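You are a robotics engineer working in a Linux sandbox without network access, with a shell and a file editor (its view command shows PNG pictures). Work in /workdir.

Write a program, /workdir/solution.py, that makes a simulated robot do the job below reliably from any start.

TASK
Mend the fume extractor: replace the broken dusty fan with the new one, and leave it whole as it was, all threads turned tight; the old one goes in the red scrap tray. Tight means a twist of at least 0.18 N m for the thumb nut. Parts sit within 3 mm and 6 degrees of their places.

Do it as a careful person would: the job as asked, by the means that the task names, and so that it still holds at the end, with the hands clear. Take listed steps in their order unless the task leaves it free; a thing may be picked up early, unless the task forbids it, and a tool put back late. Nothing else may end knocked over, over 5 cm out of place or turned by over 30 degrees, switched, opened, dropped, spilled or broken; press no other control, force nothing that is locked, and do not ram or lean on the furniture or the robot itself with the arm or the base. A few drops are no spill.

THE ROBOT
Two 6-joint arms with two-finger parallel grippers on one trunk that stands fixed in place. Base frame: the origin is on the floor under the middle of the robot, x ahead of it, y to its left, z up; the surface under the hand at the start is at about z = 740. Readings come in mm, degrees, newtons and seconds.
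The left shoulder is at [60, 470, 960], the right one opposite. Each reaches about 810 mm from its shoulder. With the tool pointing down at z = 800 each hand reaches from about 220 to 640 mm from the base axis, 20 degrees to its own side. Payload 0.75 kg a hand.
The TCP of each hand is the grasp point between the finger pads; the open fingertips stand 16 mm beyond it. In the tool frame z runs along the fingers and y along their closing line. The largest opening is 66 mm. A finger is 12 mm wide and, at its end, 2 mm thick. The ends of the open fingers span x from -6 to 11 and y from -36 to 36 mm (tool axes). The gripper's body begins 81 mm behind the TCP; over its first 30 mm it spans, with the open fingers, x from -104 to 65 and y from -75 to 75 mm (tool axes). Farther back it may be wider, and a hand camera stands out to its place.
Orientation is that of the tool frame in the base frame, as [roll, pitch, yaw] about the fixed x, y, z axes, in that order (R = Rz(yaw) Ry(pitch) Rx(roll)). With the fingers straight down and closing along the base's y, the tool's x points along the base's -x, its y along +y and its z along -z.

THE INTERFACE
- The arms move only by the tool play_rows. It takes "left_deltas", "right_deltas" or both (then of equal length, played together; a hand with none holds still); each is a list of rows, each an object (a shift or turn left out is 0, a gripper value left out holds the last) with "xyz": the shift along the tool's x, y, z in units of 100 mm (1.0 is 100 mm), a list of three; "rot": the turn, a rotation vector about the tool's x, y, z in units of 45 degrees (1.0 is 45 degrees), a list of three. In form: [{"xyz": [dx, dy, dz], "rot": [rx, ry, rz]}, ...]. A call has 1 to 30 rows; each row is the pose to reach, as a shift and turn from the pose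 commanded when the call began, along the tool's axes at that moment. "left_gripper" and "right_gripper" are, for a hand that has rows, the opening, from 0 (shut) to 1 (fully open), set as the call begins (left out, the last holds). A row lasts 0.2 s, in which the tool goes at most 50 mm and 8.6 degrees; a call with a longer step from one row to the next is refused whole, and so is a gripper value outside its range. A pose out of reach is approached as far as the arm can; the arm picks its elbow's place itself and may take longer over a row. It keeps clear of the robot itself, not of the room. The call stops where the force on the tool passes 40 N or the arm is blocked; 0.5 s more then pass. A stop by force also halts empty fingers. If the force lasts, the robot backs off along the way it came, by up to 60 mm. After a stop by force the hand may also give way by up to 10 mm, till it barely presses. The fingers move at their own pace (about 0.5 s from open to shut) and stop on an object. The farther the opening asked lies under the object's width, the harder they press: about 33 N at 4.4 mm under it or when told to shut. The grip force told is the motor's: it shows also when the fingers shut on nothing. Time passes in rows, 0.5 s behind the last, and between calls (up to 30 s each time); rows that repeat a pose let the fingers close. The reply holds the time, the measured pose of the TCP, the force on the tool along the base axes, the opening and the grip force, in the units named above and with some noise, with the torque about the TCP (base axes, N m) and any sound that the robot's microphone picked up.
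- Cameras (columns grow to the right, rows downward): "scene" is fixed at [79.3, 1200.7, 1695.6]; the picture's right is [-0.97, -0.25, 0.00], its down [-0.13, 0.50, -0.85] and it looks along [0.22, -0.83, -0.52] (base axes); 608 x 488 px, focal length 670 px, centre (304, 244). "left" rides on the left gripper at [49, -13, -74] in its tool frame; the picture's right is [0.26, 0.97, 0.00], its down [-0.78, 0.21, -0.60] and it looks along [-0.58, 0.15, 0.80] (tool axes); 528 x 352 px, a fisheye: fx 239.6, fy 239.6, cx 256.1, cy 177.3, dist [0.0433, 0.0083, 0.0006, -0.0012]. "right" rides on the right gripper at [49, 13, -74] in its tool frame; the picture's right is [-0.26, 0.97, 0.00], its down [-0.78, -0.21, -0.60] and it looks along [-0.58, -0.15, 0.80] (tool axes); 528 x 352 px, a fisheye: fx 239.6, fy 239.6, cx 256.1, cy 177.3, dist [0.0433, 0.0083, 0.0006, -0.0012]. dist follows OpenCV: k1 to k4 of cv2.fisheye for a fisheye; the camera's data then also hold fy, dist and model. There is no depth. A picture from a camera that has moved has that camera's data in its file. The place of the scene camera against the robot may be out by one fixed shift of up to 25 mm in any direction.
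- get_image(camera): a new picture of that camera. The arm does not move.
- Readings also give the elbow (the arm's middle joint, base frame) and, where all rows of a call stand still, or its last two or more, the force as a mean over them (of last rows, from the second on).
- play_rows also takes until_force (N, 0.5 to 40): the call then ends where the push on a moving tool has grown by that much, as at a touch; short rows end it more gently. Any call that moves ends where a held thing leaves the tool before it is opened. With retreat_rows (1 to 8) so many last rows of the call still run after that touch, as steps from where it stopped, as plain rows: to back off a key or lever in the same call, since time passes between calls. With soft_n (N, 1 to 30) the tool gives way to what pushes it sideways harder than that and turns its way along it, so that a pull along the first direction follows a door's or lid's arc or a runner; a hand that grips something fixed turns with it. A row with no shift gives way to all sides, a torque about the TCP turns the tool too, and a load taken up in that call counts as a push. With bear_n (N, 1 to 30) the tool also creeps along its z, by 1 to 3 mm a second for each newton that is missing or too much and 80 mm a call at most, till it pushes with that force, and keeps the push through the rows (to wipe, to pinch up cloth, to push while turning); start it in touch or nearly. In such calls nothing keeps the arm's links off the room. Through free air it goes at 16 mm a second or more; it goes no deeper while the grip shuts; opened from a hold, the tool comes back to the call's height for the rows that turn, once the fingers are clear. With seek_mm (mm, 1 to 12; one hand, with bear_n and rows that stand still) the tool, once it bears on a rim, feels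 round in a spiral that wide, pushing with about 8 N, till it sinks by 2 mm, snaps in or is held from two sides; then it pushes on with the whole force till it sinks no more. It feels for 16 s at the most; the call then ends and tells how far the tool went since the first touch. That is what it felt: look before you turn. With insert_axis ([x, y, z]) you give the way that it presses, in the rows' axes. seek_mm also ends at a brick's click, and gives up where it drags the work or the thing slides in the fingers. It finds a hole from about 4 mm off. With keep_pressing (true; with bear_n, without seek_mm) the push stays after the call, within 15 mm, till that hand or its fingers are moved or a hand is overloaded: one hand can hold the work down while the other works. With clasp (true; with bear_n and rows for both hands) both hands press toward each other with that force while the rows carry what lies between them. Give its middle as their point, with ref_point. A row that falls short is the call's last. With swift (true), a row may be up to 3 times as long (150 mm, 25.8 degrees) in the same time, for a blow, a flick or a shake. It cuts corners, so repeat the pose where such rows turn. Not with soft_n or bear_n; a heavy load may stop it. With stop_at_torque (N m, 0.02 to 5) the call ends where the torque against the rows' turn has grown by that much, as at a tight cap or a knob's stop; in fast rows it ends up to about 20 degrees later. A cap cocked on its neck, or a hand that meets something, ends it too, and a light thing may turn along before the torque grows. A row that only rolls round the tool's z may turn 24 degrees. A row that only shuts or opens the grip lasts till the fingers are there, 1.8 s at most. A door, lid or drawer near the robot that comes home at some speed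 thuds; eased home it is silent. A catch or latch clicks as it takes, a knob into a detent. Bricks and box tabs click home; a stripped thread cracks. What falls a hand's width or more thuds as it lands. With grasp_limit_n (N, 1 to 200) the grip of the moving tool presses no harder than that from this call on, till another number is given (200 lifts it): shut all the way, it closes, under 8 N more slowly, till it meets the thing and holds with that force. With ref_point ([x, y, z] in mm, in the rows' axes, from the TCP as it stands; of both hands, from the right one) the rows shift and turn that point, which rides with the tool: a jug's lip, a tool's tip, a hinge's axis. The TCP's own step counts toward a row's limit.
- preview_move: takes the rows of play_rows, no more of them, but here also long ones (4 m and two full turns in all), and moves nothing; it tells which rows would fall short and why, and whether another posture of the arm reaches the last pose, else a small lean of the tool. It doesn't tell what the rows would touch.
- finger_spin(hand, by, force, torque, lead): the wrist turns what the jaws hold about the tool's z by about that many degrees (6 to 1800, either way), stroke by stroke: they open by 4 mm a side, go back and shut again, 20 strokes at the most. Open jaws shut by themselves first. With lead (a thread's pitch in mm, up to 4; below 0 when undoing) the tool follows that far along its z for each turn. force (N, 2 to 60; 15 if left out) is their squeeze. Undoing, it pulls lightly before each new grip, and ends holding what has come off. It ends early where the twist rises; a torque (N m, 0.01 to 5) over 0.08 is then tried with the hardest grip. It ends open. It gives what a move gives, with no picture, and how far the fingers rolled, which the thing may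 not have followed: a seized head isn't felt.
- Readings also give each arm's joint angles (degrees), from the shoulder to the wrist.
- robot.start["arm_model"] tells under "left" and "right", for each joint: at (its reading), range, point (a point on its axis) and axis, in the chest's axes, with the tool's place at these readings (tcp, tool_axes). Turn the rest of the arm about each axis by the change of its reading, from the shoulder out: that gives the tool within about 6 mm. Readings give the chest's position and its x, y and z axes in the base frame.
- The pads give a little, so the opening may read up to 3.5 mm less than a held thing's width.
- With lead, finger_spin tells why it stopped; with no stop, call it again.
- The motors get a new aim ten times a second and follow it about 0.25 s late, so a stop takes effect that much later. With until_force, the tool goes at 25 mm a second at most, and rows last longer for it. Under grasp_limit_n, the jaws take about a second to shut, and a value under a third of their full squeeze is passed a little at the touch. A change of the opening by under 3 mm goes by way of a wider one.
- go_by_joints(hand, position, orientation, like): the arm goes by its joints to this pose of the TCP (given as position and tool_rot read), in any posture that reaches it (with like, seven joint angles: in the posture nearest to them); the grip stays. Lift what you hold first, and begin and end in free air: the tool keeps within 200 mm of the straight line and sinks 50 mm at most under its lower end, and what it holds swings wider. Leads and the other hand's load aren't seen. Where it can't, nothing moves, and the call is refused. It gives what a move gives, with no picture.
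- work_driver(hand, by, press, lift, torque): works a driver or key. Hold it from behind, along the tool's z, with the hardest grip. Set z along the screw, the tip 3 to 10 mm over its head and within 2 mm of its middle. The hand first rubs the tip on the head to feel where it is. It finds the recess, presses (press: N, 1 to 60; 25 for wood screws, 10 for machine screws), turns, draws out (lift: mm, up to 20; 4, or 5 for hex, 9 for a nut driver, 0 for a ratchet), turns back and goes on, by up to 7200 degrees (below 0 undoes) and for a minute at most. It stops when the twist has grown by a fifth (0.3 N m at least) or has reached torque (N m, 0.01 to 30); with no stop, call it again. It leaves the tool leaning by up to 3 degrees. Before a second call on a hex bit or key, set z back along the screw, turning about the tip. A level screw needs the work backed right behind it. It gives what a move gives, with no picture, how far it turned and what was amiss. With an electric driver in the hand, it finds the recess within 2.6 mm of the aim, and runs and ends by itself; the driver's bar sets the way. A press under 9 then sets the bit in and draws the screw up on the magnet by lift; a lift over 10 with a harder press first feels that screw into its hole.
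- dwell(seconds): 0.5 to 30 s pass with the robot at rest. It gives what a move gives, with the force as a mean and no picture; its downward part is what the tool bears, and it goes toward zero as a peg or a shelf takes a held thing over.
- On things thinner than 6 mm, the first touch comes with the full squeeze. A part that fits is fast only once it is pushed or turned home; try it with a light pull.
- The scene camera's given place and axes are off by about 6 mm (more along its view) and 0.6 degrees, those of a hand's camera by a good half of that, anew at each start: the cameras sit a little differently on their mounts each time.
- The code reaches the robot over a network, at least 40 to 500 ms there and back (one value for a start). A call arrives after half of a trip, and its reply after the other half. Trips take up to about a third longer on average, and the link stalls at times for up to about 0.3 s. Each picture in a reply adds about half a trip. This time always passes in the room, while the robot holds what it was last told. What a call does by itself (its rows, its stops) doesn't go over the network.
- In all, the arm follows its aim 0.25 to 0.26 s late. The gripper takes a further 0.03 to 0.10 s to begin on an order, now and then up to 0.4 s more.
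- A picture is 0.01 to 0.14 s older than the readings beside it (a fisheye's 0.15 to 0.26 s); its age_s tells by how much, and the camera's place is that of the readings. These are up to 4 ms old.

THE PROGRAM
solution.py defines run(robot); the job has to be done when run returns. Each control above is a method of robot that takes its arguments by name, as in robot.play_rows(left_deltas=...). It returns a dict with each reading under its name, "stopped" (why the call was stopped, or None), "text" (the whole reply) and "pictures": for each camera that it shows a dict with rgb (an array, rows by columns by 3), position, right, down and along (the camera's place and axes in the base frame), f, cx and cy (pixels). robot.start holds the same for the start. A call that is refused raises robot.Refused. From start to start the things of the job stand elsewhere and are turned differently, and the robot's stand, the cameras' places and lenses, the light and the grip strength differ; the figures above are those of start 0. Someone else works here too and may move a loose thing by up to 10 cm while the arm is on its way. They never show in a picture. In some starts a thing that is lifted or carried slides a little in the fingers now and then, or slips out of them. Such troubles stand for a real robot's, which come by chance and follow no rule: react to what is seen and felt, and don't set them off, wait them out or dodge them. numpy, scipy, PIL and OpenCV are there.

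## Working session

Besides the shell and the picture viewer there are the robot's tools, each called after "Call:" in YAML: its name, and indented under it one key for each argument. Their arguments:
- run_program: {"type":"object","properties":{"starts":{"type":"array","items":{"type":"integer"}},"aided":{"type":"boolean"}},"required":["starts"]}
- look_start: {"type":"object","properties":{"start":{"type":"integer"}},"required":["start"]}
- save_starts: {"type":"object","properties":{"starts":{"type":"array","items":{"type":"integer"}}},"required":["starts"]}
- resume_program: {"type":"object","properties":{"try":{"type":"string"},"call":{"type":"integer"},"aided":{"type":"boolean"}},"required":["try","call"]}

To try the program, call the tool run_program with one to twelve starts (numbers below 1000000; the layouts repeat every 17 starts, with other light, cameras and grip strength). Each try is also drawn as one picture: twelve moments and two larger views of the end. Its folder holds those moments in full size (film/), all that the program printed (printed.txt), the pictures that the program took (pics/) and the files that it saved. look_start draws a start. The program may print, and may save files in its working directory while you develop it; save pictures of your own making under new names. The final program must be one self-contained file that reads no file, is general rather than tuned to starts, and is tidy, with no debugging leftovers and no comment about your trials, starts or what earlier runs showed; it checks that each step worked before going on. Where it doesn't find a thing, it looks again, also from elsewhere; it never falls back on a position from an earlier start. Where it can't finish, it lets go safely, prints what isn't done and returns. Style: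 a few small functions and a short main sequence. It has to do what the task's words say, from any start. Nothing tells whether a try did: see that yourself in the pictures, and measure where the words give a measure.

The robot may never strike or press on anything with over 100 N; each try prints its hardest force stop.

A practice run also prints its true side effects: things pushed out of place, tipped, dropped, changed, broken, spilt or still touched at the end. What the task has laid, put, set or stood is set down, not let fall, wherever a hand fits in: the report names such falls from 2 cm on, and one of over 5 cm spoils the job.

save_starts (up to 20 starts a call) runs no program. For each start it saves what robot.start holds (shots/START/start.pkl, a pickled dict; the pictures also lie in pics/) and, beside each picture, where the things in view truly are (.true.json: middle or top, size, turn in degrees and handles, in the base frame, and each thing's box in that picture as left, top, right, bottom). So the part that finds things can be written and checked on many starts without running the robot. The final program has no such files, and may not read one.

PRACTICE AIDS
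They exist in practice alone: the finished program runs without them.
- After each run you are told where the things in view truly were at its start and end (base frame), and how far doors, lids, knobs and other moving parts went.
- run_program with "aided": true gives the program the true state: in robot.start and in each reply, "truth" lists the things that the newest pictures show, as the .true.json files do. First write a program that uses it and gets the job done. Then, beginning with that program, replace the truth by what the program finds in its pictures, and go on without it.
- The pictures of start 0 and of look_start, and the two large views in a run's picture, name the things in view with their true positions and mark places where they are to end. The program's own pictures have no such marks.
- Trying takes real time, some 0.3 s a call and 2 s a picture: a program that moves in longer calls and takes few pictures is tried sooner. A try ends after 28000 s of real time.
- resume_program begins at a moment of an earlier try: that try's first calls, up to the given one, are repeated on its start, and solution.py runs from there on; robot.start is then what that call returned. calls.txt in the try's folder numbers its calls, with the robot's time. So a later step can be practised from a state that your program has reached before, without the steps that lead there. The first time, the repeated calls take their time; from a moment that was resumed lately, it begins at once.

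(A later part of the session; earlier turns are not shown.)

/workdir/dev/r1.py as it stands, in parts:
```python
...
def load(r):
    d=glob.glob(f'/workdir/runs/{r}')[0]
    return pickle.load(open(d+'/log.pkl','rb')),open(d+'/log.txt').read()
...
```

```bash
cd /workdir; awk -F'[][]' '$2>=120' runs/030_start57/log.txt | grep -v "stops so far: ., the hardest at .. N'\]" | grep -v "stroke\|grip at" | cut -c1-230 | head -120
```

```text
[123]   see thumb nut [ 285.9  -154.19  838.9 ] 93 0 0.90; [ 285.9  -154.19  838.9 ] 93 0 0.90;
[133]   see thumb nut [ 285.76 -154.67  838.79] 93 1 0.90; [ 285.76 -154.67  838.79] 93 1 0.90;
[141]   see thumb nut [ 286.   -154.19  838.69] 93 0 0.97; [ 286.   -154.19  838.7 ] 93 0 0.97;
[149]   see thumb nut [ 286.34 -154.47  838.98] 93 0 0.92; [ 286.34 -154.47  838.98] 93 0 0.92;
[158]   see thumb nut [ 286.2  -153.9   838.81] 92 1 0.98; [ 286.2  -153.91  838.8 ] 92 1 0.98;
[166]   see thumb nut [ 285.92 -154.41  838.68] 91 0 0.95; [ 285.92 -154.41  838.68] 91 0 0.95;
[170] TROUBLE a thumb nut does not come off
[179]   see extractor [ 281.25 -216.26  819.92] 85 0 0.94; [ 281.25 -216.26  819.92] 85 0 0.94;
[183] STEP set_aside thumb nut
[186]   see extractor [ 281.38 -216.12  820.08] 85 0 0.96; [ 281.38 -216.12  820.08] 85 0 0.96;
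[201] TROUBLE forced spot for thumb nut
[201] park thumb nut [ 226.45 -400.23  753.82] yaw 0.0 tilt 0.0
[202] plan thumb nut 597 8 roll -0.81 -6.24 [ 226.45 -400.23  753.82] yaw 60.0 tilt 0.0
[205]   see thumb nut [ 285.75 -153.98  840.84] 84 0 0.78; [ 285.69 -153.97  840.86] 85 0 0.78;
[209]   go 4 1.20 [-0.12  0.29 -0.26] 0.32
[213]   >> play_rows ['stops so far: 1, the hardest at 40 N', 'stopped in row 10 (right hand): the force on the tool passed its limit at 40 N (the readings are from after the stop); the commanded pose is now the measured one']
[214] TROUBLE the right hand was stopped: stopped in row 10 (right hand): the force on the tool passed its limit at 40 N (the readings are from after the stop); the commanded pose is now the measured one
[216]   >> play_rows ['stops so far: 2, the hardest at 53 N', 'stopped in row 3 (right hand): the force on the tool passed its limit at 53 N (the readings are from after the stop); the commanded pose is now the measured one']
[222]   held [-2.7  -0.22 -3.08] yaw 31.7 tilt 8.3 0.78
[227]   held [-3.31  0.05 -2.65] yaw 32.6 tilt 8.1 0.85
[227] lowered thumb nut [-0.35  0.42 -1.93] yaw 0.6 tilt 0.2
[234]   see thumb nut [ 286.82 -153.62  838.58] 86 0 0.92; [ 286.82 -153.62  838.58] 86 0 0.92;
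[249] park thumb nut [ 500.   -572.    753.82] yaw 0.0 tilt 0.0
[250] plan thumb nut 597 0 roll -1.29 -13.05 [ 500.   -572.    753.82] yaw 30.0 tilt 0.0
[253]   see thumb nut [ 285.64 -154.07  839.66] 83 1 0.88; [ 285.79 -154.26  839.69] 86 0 0.86;
[264]   held [ 2.92 -0.09 -7.73] yaw 29.0 tilt 2.8 0.79
[268]   held [ 2.2   0.05 -7.32] yaw 28.8 tilt 7.0 0.62
[268] lowered thumb nut [ 0.6   0.08 -2.12] yaw -0.1 tilt 4.3
[272]   see thumb nut [ 501.32 -572.35  751.06] 28 0 0.81; [ 501.32 -572.35  751.06] 28 0 0.81;
[272] STEP unscrew thumb nut
[276]   see extractor [ 290.9  -225.02  821.38] 73 2 0.09; [ 279.16 -221.05  820.31] 74 1 0.07;
[279]   see extractor [ 302.03 -284.45  820.08] 42 0 0.98; [ 295.37 -290.46  819.91] 42 0 0.88;
[282]   see extractor [ 301.89 -284.38  820.4 ] 42 0 0.98; [ 301.89 -284.38  820.4 ] 42 0 0.98;
[285]   see extractor [ 301.62 -284.29  820.2 ] 42 0 0.95; [ 301.62 -284.29  820.2 ] 42 0 0.95;
[292]   see thumb nut [ 255.85 -325.25  835.39] 43 0 0.86; [ 255.87 -325.23  835.44] 43 0 0.85;
[301]   see thumb nut [ 255.66 -325.51  835.6 ] 43 0 0.88; [ 255.85 -325.47  835.95] 43 0 0.86;
[309]   see thumb nut [ 255.44 -325.09  836.93] 43 0 0.88; [ 255.43 -325.1   836.92] 43 0 0.88;
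[318]   see thumb nut [ 255.13 -325.19  838.05] 44 0 0.86; [ 255.13 -325.19  838.05] 44 0 0.86;
[328]   see thumb nut [ 255.14 -325.4   838.5 ] 44 1 0.86; [ 255.14 -325.4   838.5 ] 44 1 0.86;
[336]   see thumb nut [ 254.83 -325.33  839.61] 45 0 0.85; [ 254.81 -325.4   839.53] 45 0 0.81;
[341]   go 5 1.20 [ 0.74 -0.05  0.51] 0.75
[348]   see thumb nut [ 254.22 -325.42  840.36] 46 0 0.85; [ 254.24 -325.41  840.4 ] 46 1 0.85;
[357]   see thumb nut [ 254.52 -325.2   841.27] 46 0 0.83; [ 254.52 -325.2   841.27] 46 0 0.83;
[364] STEP set_aside thumb nut
[368]   see extractor [ 300.7  -284.81  819.89] 41 0 0.95; [ 300.7  -284.81  819.89] 41 0 0.95;
[383] TROUBLE forced spot for thumb nut
[383] park thumb nut [ 227.93 -395.59  753.82] yaw 0.0 tilt 0.0
[384] plan thumb nut 597 24 roll -3.53 60.12 [ 227.93 -395.59  753.82] yaw -60.0 tilt 0.0
[387]   see thumb nut [ 253.11 -325.84  843.16] 43 1 0.80; [ 253.14 -325.82  843.07] 40 1 0.78;
[392] TROUBLE the right hand was stopped: something is under it
[395]   held [-6.59  0.42 -0.26] yaw -5.7 tilt 56.0 0.72
[396]   >> play_rows ['stops so far: 3, the hardest at 53 N', 'stopped in row 6 (right hand): the force on the tool passed its limit at 44 N (the readings are from after the stop); the commanded pose is now the measured one']
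[404]   held [-6.28 -0.04 -3.58] yaw -3.4 tilt 67.0 0.90
[409]   held [-6.73  0.02 -2.94] yaw -3.7 tilt 68.6 0.92
[409] lowered thumb nut [ 1.53 -0.13  4.47] yaw -0.0 tilt 1.7
[416]   see thumb nut [ 266.06 -310.16  847.65] 43 0 0.14; [ 254.32 -324.89  847.63] 43 0 0.00;
[426] examine [ 254.32 -324.89  738.82] yaw 36.8 tilt 0.0 59.30535 [ 272. -300.]
[436] examine [ 268.14 -296.    738.82] yaw 39.9 tilt 0.0 65.0398 [ 268. -296.]
[436]   lies [0.2  0.21 0.22] 0.0: 0.921; 43: 0.851; 90: 0.796; 180: 1.008; [ 269.29 -296.    829.19] yaw 0.0 tilt 0.0
[436]   uneven [0.1  0.3  0.27]
[436]    T thumb nut [514.0, -578.0, 747.0] -71.00 0 [740.0, 755.0]
[436]    T thumb nut [282.0, -299.0, 829.0] 78.00 180 [822.0, 837.0]
[452] bay [ 292.   -592.    738.82] yaw 37.3 tilt 0.0 95.59
[452] upright 180 False [ 292.   -592.    738.82] yaw 37.3 tilt 0.0
[453] plan thumb nut 597 0 roll 32.50 -35.00 [ 292.   -592.    748.12] yaw 37.3 tilt 0.0
[456]   see thumb nut [ 268.06 -295.8   829.19] 46 0 0.88; [ 268.09 -295.82  829.19] 46 0 0.86;
[460]   go 4 1.20 [0.17 0.12 0.19] 0.22
[465]   set t 901.40 [ 291.24 -589.9   757.33] F [0.1, -1.0, 2.7] M [0.09, 0.11, 0.0] w 24.00 lag [ 0.12 -0.13  0.29  0.14 -0.5  -0.44]
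[477] TROUBLE the right hand was stopped: the pose is out of reach
[490] TROUBLE the right hand was stopped: the pose is out of reach
[503] TROUBLE the right hand was stopped: the pose is out of reach
[516] TROUBLE the right hand was stopped: the pose is out of reach
[529] TROUBLE the right hand was stopped: the pose is out of reach
[531] cpu 30.08
```

```bash
cd /workdir; awk -F'[][]' '$2>=400' runs/030_start58/log.txt | grep -v "stops so far: ., the hardest at .. N'\]" | grep -v "stroke\|grip at" | cut -c1-200 | head -60
```

```text
[403]   go 5 5 [-19.88 -14.72 -28.33] 24.74
[409]   go 5 5 [-30.39 -28.82 -17.22] 41.89
[415]   go 5 3 [-25.41 -22.95  -5.71] 34.24
[417]   held [-3.96 -0.18  1.43] yaw -142.3 tilt 21.0 0.71
[423]   go 5 2.00 [-27.64 -26.41  -6.62] 38.23
[427]   held [-5.26  0.29  3.41] yaw -145.9 tilt 22.5 0.76
[427] lowered thumb nut [ 22.41 -16.14   1.64] yaw -2.9 tilt 3.9
[434]   go 5 5 [-17.07 -16.8  -26.55] 23.95
[440]   go 4 3 [ 0.87 -0.64  0.39] 1.08
[442]   see thumb nut [ 448.32 -112.19  841.61] -93 0 0.66; [ 449.66 -111.07  842.94] -103 0 0.56;
[447]   go 5 5 [0.51 0.51 1.17] 0.92
[464] park thumb nut [ 480.   -348.    754.57] yaw 0.0 tilt 0.0
[465] plan thumb nut 597 0 roll 0.59 1.20 [ 480.   -348.    754.57] yaw -120.0 tilt 0.0
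[471]   see thumb nut [ 449.47 -110.83  838.11] -91 0 0.83; [ 449.09 -111.07  839.04] -103 0 0.83;
[478]   held [ 1.32 -0.32 -8.54] yaw -135.8 tilt 0.3 0.89
[482]   held [ 1.08 -0.3  -8.07] yaw -135.9 tilt 0.5 0.89
[482] lowered thumb nut [ 0.66 -0.03 -2.07] yaw -0.1 tilt 0.5
[486]   see thumb nut [ 479.44 -348.53  752.25] -121 0 0.80; [ 479.41 -348.53  752.31] -121 0 0.80;
[486] STEP set_aside grille
[490]   see extractor [ 462.18 -153.72  821.46] -99 0 0.97; [ 462.18 -153.72  821.46] -99 0 0.97;
[505] TROUBLE forced spot for grille
[505] park grille [ 301.56 -395.5   743.57] yaw 0.0 tilt 0.0
[506] plan grille 597 0 roll 1.76 2.15 [ 301.56 -395.5   743.57] yaw -120.0 tilt 0.0
[509]   see grille [ 462.09 -153.51  821.26] -99 0 0.98; [ 462.09 -153.51  821.26] -99 0 0.98;
[517]   held [  1.23  -0.31 -17.51] yaw -136.9 tilt 8.6 0.61
[518] TROUBLE the right hand was stopped: something is under it
[522]   held [  2.23  -0.48 -17.23] yaw -140.4 tilt 18.9 0.94
[528]   held [  3.34  -0.25 -16.95] yaw -144.4 tilt 28.5 0.83
[534]   go 5 2.00 [-12.05  -8.39  -2.54] 14.68
[538]   held [  2.23  -0.44 -17.02] yaw -143.2 tilt 19.5 0.86
[538] lowered grille [10.36 -8.7  14.89] yaw 0.9 tilt 8.8
[545]   go 5 3 [ 3.24 -2.72 -1.59] 4.23
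[547]   held [ -0.27  -0.13 -17.57] yaw -143.2 tilt 1.0 0.90
[551]   held [ -0.9   -0.16 -17.61] yaw -143.5 tilt 3.5 0.91
[551] lowered grille [ 1.41 -0.36 16.94] yaw -0.1 tilt 4.6
[556]   held [ -0.96  -0.1  -17.61] yaw -143.5 tilt 3.9 0.86
[560]   held [ -1.04  -0.1  -17.53] yaw -143.6 tilt 4.7 0.88
[560] lowered grille [-1.53  0.52 20.2 ] yaw -0.1 tilt 0.2
[563]   held [ -1.04  -0.08 -17.53] yaw -143.6 tilt 4.8 0.80
[567]   held [ -1.1   -0.1  -17.53] yaw -143.7 tilt 5.2 0.86
[567] lowered grille [ 0.33  2.05 20.21] yaw -0.1 tilt 0.2
[572]   held [ -1.12  -0.06 -17.51] yaw -143.7 tilt 5.2 0.82
[576]   held [ -1.19  -0.07 -17.51] yaw -144.0 tilt 5.8 0.89
[576] lowered grille [-3.45  0.99 20.37] yaw -0.3 tilt 0.2
[580]   held [ -1.2   -0.08 -17.47] yaw -144.0 tilt 5.8 0.81
[584]   held [ -1.25  -0.07 -17.48] yaw -144.1 tilt 6.4 0.87
[584] lowered grille [-1.4  -0.84 20.4 ] yaw 0.2 tilt 0.1
[588]   held [ -1.25  -0.04 -17.47] yaw -144.1 tilt 6.4 0.80
[592]   held [ -1.36  -0.03 -17.39] yaw -144.2 tilt 7.1 0.85
[592] lowered grille [-2.29  3.92 20.18] yaw -0.1 tilt 0.1
[597]   held [ -1.39  -0.01 -17.39] yaw -144.3 tilt 7.1 0.80
[601]   held [ -1.43  -0.08 -17.4 ] yaw -144.4 tilt 7.8 0.86
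[601] lowered grille [-2.18 -0.63 20.3 ] yaw -0.1 tilt 0.1
[604]   >> play_rows ['stops so far: 1, the hardest at 42 N', "stopped in row 6 (right hand): the force on the tool changed by as much as was asked; the commanded pose now lies on the row's line, as f
[611]   see grille [ 469.16 -151.1   847.51] -99 6 0.36; [ 467.65 -160.17  848.12] -99 5 0.33;
[614]   see grille [ 461.95 -186.8   839.81] -99 18 0.59; [ 692.55 -404.06  748.27] -113 2 0.49;
[617]   see grille [ 468.72 -152.02  840.2 ] -102 12 0.50; [ 462.17 -189.01  846.82] -100 15 0.45;
[620]   see grille [ 465.27 -161.65  845.32] -103 7 0.29; [ 471.72 -144.48  846.34] -103 6 0.28;
[623]   see grille [ 467.42 -151.23  839.36] -99 18 0.85; [ 461.66 -186.8   839.57] -99 19 0.60;
[626]   see grille [ 466.83 -151.02  839.75] -99 19 0.91; [ 466.82 -151.02  839.77] -99 19 0.91;
```

```bash
cd /workdir; awk -F'[][]' '$2>=40 && $2<=272' runs/030_start57/log.txt | grep -v "stops so far: ., the hardest at .. N'\]" | cut -c1-150 | head -70; python3 - <<'E'
import pickle
st,C=pickle.load(open('/workdir/runs/030_start57/calls.pkl','rb'))
for i,(n,r) in enumerate(C[:280]):
    if n=='get_image' and i>45:
        t=[(x['name'][-7:],x['centre'],x['yaw'],x.get('tilt'),x.get('foot_top_z')) for x in r.get('truth',[]) if ('nut' in x['name'] and x['centre'][1]>-250 or 'housing' in x['name'])]
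        if t: print(i+1,t)
E
```

```text
[40]   see extractor [ 281.51 -217.41  820.21] 85 0 0.90; [ 281.51 -217.41  820.21] 85 0 0.90;
[47]   see thumb nut [ 287.06 -155.2   833.58] 91 0 0.88; [ 287.09 -155.12  833.67] 91 0 0.86;
[50]   grip at [ 1.09 -0.34 -0.05] [-0.19 -0.19 -0.8  -0.04  0.31 -0.3 ]
[52] stroke 0.88 -0.03 None [ 288.44 -154.85  842.05] [-0.17 -0.26 -0.51 -0.13  0.02 -1.07]
[57]   see thumb nut [ 287.74 -155.23  833.95] 91 0 0.92; [ 287.77 -155.13  834.13] 101 0 0.92;
[58]   grip at [-0.75  0.16  0.77] [-0.35  0.05 -0.02 -0.09 -0.04  0.08]
[60] stroke 1.75 -0.02 None [ 287.2  -155.26  842.85] [-0.32  0.04 -0.05 -0.04  0.03 -0.86]
[65]   see thumb nut [ 287.07 -155.12  834.59] 93 1 0.98; [ 287.1  -155.09  834.63] 90 1 0.98;
[66]   grip at [ 0.43 -0.76 -0.67] [-0.18 -0.09 -0.02 -0.08 -0.01  0.01]
[68] stroke 2.63 -0.01 None [ 286.31 -155.71  842.5 ] [-0.29 -0.03 -0.12 -0.18 -0.01 -0.69]
[73]   see thumb nut [ 287.11 -154.94  835.78] 93 0 0.90; [ 287.11 -154.94  835.78] 93 0 0.90;
[75]   grip at [-0.05 -1.1  -1.55] [ 0.13 -0.23 -1.03 -0.01  0.44  0.19]
[77] stroke 3.50 -0.05 None [ 287.02 -155.28  843.33] [ 0.05 -0.36 -0.61  0.03 -0.1  -0.71]
[82]   see thumb nut [ 287.11 -154.95  836.87] 93 1 0.95; [ 287.11 -154.95  836.87] 93 1 0.95;
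[83]   grip at [-0.28  0.43  2.09] [-0.04  0.07  0.08 -0.   -0.44 -0.26]
[85] stroke 4.38 0.02 None [ 287.88 -154.44  846.83] [ 0.04  0.16 -0.11  0.11  0.07 -0.67]
[90]   see thumb nut [ 287.04 -155.03  837.31] 92 1 0.93; [ 287.04 -155.03  837.31] 92 1 0.93;
[96]   go 5 1.20 [-1.33  0.5   1.62] 1.42
[96]   grip at [-1.33  0.5   1.62] [ 0.04 -1.86 -0.96  0.04 -0.17 -0.07]
[98] stroke 5.25 -0.05 None [ 287.01 -154.26  849.26] [ 0.14 -1.65 -0.86  0.16 -0.19 -0.46]
[103]   see thumb nut [ 285.93 -154.41  838.14] 89 1 0.93; [ 285.93 -154.41  838.14] 89 1 0.93;
[106]   grip at [-0.02 -0.26  0.4 ] [-0.34 -1.94  0.15  0.3  -0.33 -0.43]
[108] stroke 6.13 0.03 None [ 285.99 -154.5   847.93] [-0.22 -1.61 -0.17  0.01  0.16 -0.94]
[113]   see thumb nut [ 286.3  -154.11  838.87] 90 0 0.90; [ 286.3  -154.11  838.87] 90 0 0.90;
[116]   grip at [0.52 0.38 1.9 ] [ 0.11 -1.89  0.19  0.06 -0.26  0.12]
[118] stroke 7.01 0.03 None [ 285.93 -154.34  849.41] [ 0.07 -1.71 -0.09  0.03 -0.12 -0.23]
[123]   see thumb nut [ 285.9  -154.19  838.9 ] 93 0 0.90; [ 285.9  -154.19  838.9 ] 93 0 0.90;
[126]   grip at [-0.1   0.37  0.87] [-0.36 -1.93 -0.16  0.16  0.11  0.  ]
[128] stroke 7.88 0.05 None [ 286.1  -154.69  848.42] [-0.12 -1.77 -0.39 -0.14  0.31 -0.38]
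[133]   see thumb nut [ 285.76 -154.67  838.79] 93 1 0.90; [ 285.76 -154.67  838.79] 93 1 0.90;
[134]   grip at [-0.06 -1.07  1.03] [-0.22  0.1  -0.2   0.05 -0.11  0.14]
[136] stroke 8.76 0.01 None [ 285.54 -154.74  847.89] [-0.27 -0.02 -0.13 -0.09  0.06 -0.85]
[141]   see thumb nut [ 286.   -154.19  838.69] 93 0 0.97; [ 286.   -154.19  838.7 ] 93 0 0.97;
[142]   grip at [ 0.17  0.46 -1.92] [-0.22 -0.33 -0.06 -0.09  0.11  0.14]
[144] stroke 9.64 -0.02 None [ 286.57 -154.32  845.29] [-0.12 -0.32 -0.12 -0.07  0.16 -0.52]
[149]   see thumb nut [ 286.34 -154.47  838.98] 93 0 0.92; [ 286.34 -154.47  838.98] 93 0 0.92;
[151]   grip at [-0.97 -0.7  -0.47] [-0.32  0.07 -0.91 -0.05 -0.02  0.1 ]
[153] stroke 10.51 -0.06 None [ 285.7  -154.26  846.69] [-0.29 -0.08 -0.72 -0.21 -0.01 -0.81]
[158]   see thumb nut [ 286.2  -153.9   838.81] 92 1 0.98; [ 286.2  -153.91  838.8 ] 92 1 0.98;
[159]   grip at [-0.32  0.77 -1.07] [-0.03 -0.06 -0.3  -0.21  0.3   0.29]
[161] stroke 11.39 0.04 None [ 286.79 -153.6   845.46] [ 0.04 -0.19 -0.3   0.01  0.42 -0.01]
[166]   see thumb nut [ 285.92 -154.41  838.68] 91 0 0.95; [ 285.92 -154.41  838.68] 91 0 0.95;
[168]   grip at [ 0.76 -0.79 -0.83] [ 0.37 -0.1  -0.11 -0.35  0.09  0.32]
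[170] stroke 12.26 -0.02 None [ 284.99 -154.36  846.42] [-0.01 -0.08 -0.17 -0.06  0.11 -0.99]
[170] TROUBLE a thumb nut does not come off
[179]   see extractor [ 281.25 -216.26  819.92] 85 0 0.94; [ 281.25 -216.26  819.92] 85 0 0.94;
[183] STEP set_aside thumb nut
[186]   see extractor [ 281.38 -216.12  820.08] 85 0 0.96; [ 281.38 -216.12  820.08] 85 0 0.96;
[201] TROUBLE forced spot for thumb nut
[201] park thumb nut [ 226.45 -400.23  753.82] yaw 0.0 tilt 0.0
[202] plan thumb nut 597 8 roll -0.81 -6.24 [ 226.45 -400.23  753.82] yaw 60.0 tilt 0.0
[205]   see thumb nut [ 285.75 -153.98  840.84] 84 0 0.78; [ 285.69 -153.97  840.86] 85 0 0.78;
[209]   go 4 1.20 [-0.12  0.29 -0.26] 0.32
[209]   grip at [-0.12  0.29 -0.26] [-0.09 -1.58 -0.71  0.02  0.03 -0.13]
[213]   >> play_rows ['stops so far: 1, the hardest at 40 N', 'stopped in row 10 (right hand): the force on the tool passed its limit at 40 N (the rea
[214] TROUBLE the right hand was stopped: stopped in row 10 (right hand): the force on the tool passed its limit at 40 N (the readings are from after 
[216]   >> play_rows ['stops so far: 2, the hardest at 53 N', 'stopped in row 3 (right hand): the force on the tool passed its limit at 53 N (the read
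[222]   held [-2.7  -0.22 -3.08] yaw 31.7 tilt 8.3 0.78
[227]   held [-3.31  0.05 -2.65] yaw 32.6 tilt 8.1 0.85
[227] lowered thumb nut [-0.35  0.42 -1.93] yaw 0.6 tilt 0.2
[234]   see thumb nut [ 286.82 -153.62  838.58] 86 0 0.92; [ 286.82 -153.62  838.58] 86 0 0.92;
[249] park thumb nut [ 500.   -572.    753.82] yaw 0.0 tilt 0.0
[250] plan thumb nut 597 0 roll -1.29 -13.05 [ 500.   -572.    753.82] yaw 30.0 tilt 0.0
[253]   see thumb nut [ 285.64 -154.07  839.66] 83 1 0.88; [ 285.79 -154.26  839.69] 86 0 0.86;
[256]   grip at [-0.16 -0.3  -0.22] [ 0.19 -0.16  0.    0.04  0.02 -0.11]
[264]   held [ 2.92 -0.09 -7.73] yaw 29.0 tilt 2.8 0.79
[268]   held [ 2.2   0.05 -7.32] yaw 28.8 tilt 7.0 0.62
[268] lowered thumb nut [ 0.6   0.08 -2.12] yaw -0.1 tilt 4.3
[272]   see thumb nut [ 501.32 -572.35  751.06] 28 0 0.81; [ 501.32 -572.35  751.06] 28 0 0.81;
[272] STEP unscrew thumb nut
47 [('housing', [297.0, -221.0, 789.0], -96.0, 0, [740.0, 838.0]), ('umb nut', [303.0, -159.0, 829.0], -96.0, 0, [822.0, 837.0])]
57 [('housing', [297.0, -221.0, 789.0], -96.0, 0, [740.0, 838.0]), ('umb nut', [304.0, -159.0, 830.0], -147.0, 0, [823.0, 838.0])]
65 [('housing', [297.0, -221.0, 789.0], -96.0, 0, [740.0, 838.0]), ('umb nut', [304.0, -159.0, 831.0], 171.0, 0, [824.0, 839.0])]
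73 [('housing', [297.0, -221.0, 789.0], -96.0, 0, [740.0, 838.0]), ('umb nut', [304.0, -159.0, 832.0], 128.0, 0, [825.0, 840.0])]
82 [('housing', [297.0, -221.0, 789.0], -96.0, 0, [740.0, 838.0]), ('umb nut', [304.0, -159.0, 833.0], 83.0, 0, [825.0, 840.0])]
90 [('housing', [297.0, -220.0, 789.0], -96.0, 0, [740.0, 838.0]), ('umb nut', [304.0, -159.0, 834.0], 33.0, 0, [826.0, 841.0])]
103 [('housing', [297.0, -220.0, 789.0], -96.0, 0, [740.0, 838.0]), ('umb nut', [303.0, -158.0, 835.0], -9.0, 0, [827.0, 842.0])]
113 [('housing', [297.0, -220.0, 789.0], -96.0, 0, [740.0, 838.0]), ('umb nut', [303.0, -158.0, 835.0], -53.0, 0, [828.0, 843.0])]
123 [('housing', [297.0, -220.0, 789.0], -96.0, 0, [740.0, 838.0]), ('umb nut', [302.0, -158.0, 835.0], -97.0, 0, [828.0, 843.0])]
133 [('housing', [297.0, -220.0, 789.0], -96.0, 0, [740.0, 838.0]), ('umb nut', [303.0, -158.0, 835.0], -143.0, 0, [828.0, 843.0])]
141 [('housing', [297.0, -220.0, 789.0], -96.0, 0, [740.0, 838.0]), ('umb nut', [303.0, -158.0, 835.0], 173.0, 0, [828.0, 843.0])]
149 [('housing', [297.0, -220.0, 789.0], -96.0, 0, [740.0, 838.0]), ('umb nut', [303.0, -158.0, 835.0], 129.0, 0, [828.0, 843.0])]
158 [('housing', [297.0, -220.0, 789.0], -95.0, 0, [740.0, 838.0]), ('umb nut', [303.0, -158.0, 835.0], 84.0, 0, [828.0, 843.0])]
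166 [('housing', [297.0, -220.0, 789.0], -95.0, 0, [740.0, 838.0]), ('umb nut', [303.0, -158.0, 835.0], 37.0, 0, [828.0, 843.0])]
179 [('housing', [297.0, -220.0, 789.0], -95.0, 0, [740.0, 838.0]), ('umb nut', [303.0, -158.0, 835.0], -6.0, 0, [828.0, 843.0])]
186 [('housing', [297.0, -220.0, 789.0], -95.0, 0, [740.0, 838.0]), ('umb nut', [303.0, -158.0, 835.0], -6.0, 0, [828.0, 843.0])]
189 [('housing', [297.0, -220.0, 789.0], -95.0, 0, [740.0, 838.0]), ('umb nut', [303.0, -158.0, 835.0], -6.0, 0, [828.0, 843.0])]
192 [('housing', [297.0, -220.0, 789.0], -95.0, 0, [740.0, 838.0]), ('umb nut', [303.0, -158.0, 835.0], -6.0, 0, [828.0, 843.0])]
195 [('housing', [297.0, -220.0, 789.0], -95.0, 0, [740.0, 838.0]), ('umb nut', [303.0, -158.0, 835.0], -6.0, 0, [828.0, 843.0])]
198 [('housing', [297.0, -220.0, 789.0], -95.0, 0, [740.0, 838.0]), ('umb nut', [303.0, -158.0, 835.0], -6.0, 0, [828.0, 843.0])]
201 [('housing', [297.0, -220.0, 789.0], -95.0, 0, [740.0, 838.0]), ('umb nut', [303.0, -158.0, 835.0], -6.0, 0, [828.0, 843.0])]
205 [('housing', [297.0, -220.0, 789.0], -95.0, 0, [740.0, 838.0]), ('umb nut', [303.0, -158.0, 835.0], -6.0, 0, [828.0, 843.0])]
222 [('housing', [297.0, -220.0, 789.0], -95.0, 0, [740.0, 838.0]), ('umb nut', [304.0, -159.0, 862.0], -5.0, 4, [854.0, 871.0])]
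227 [('housing', [297.0, -220.0, 789.0], -95.0, 0, [740.0, 838.0]), ('umb nut', [302.0, -158.0, 835.0], -8.0, 0, [828.0, 843.0])]
234 [('housing', [297.0, -220.0, 789.0], -95.0, 0, [740.0, 838.0]), ('umb nut', [302.0, -158.0, 835.0], -8.0, 0, [828.0, 843.0])]
237 [('housing', [297.0, -220.0, 789.0], -95.0, 0, [740.0, 838.0]), ('umb nut', [302.0, -158.0, 835.0], -8.0, 0, [828.0, 843.0])]
240 [('housing', [297.0, -220.0, 789.0], -95.0, 0, [740.0, 838.0]), ('umb nut', [302.0, -158.0, 835.0], -8.0, 0, [828.0, 843.0])]
243 [('housing', [297.0, -220.0, 789.0], -95.0, 0, [740.0, 838.0]), ('umb nut', [302.0, -158.0, 835.0], -8.0, 0, [828.0, 843.0])]
246 [('housing', [297.0, -220.0, 789.0], -95.0, 0, [740.0, 838.0]), ('umb nut', [302.0, -158.0, 835.0], -8.0, 0, [828.0, 843.0])]
249 [('housing', [297.0, -220.0, 789.0], -95.0, 0, [740.0, 838.0]), ('umb nut', [302.0, -158.0, 835.0], -8.0, 0, [828.0, 843.0])]
253 [('housing', [297.0, -220.0, 789.0], -95.0, 0, [740.0, 838.0]), ('umb nut', [302.0, -158.0, 835.0], -8.0, 0, [828.0, 843.0])]
264 [('housing', [316.0, -288.0, 789.0], -139.0, 0, [740.0, 838.0])]
268 [('housing', [316.0, -288.0, 789.0], -139.0, 0, [740.0, 838.0])]
272 [('housing', [316.0, -288.0, 789.0], -139.0, 0, [740.0, 838.0])]
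276 [('housing', [316.0, -288.0, 789.0], -139.0, 0, [740.0, 838.0])]
279 [('housing', [316.0, -288.0, 789.0], -139.0, 0, [740.0, 838.0])]
```

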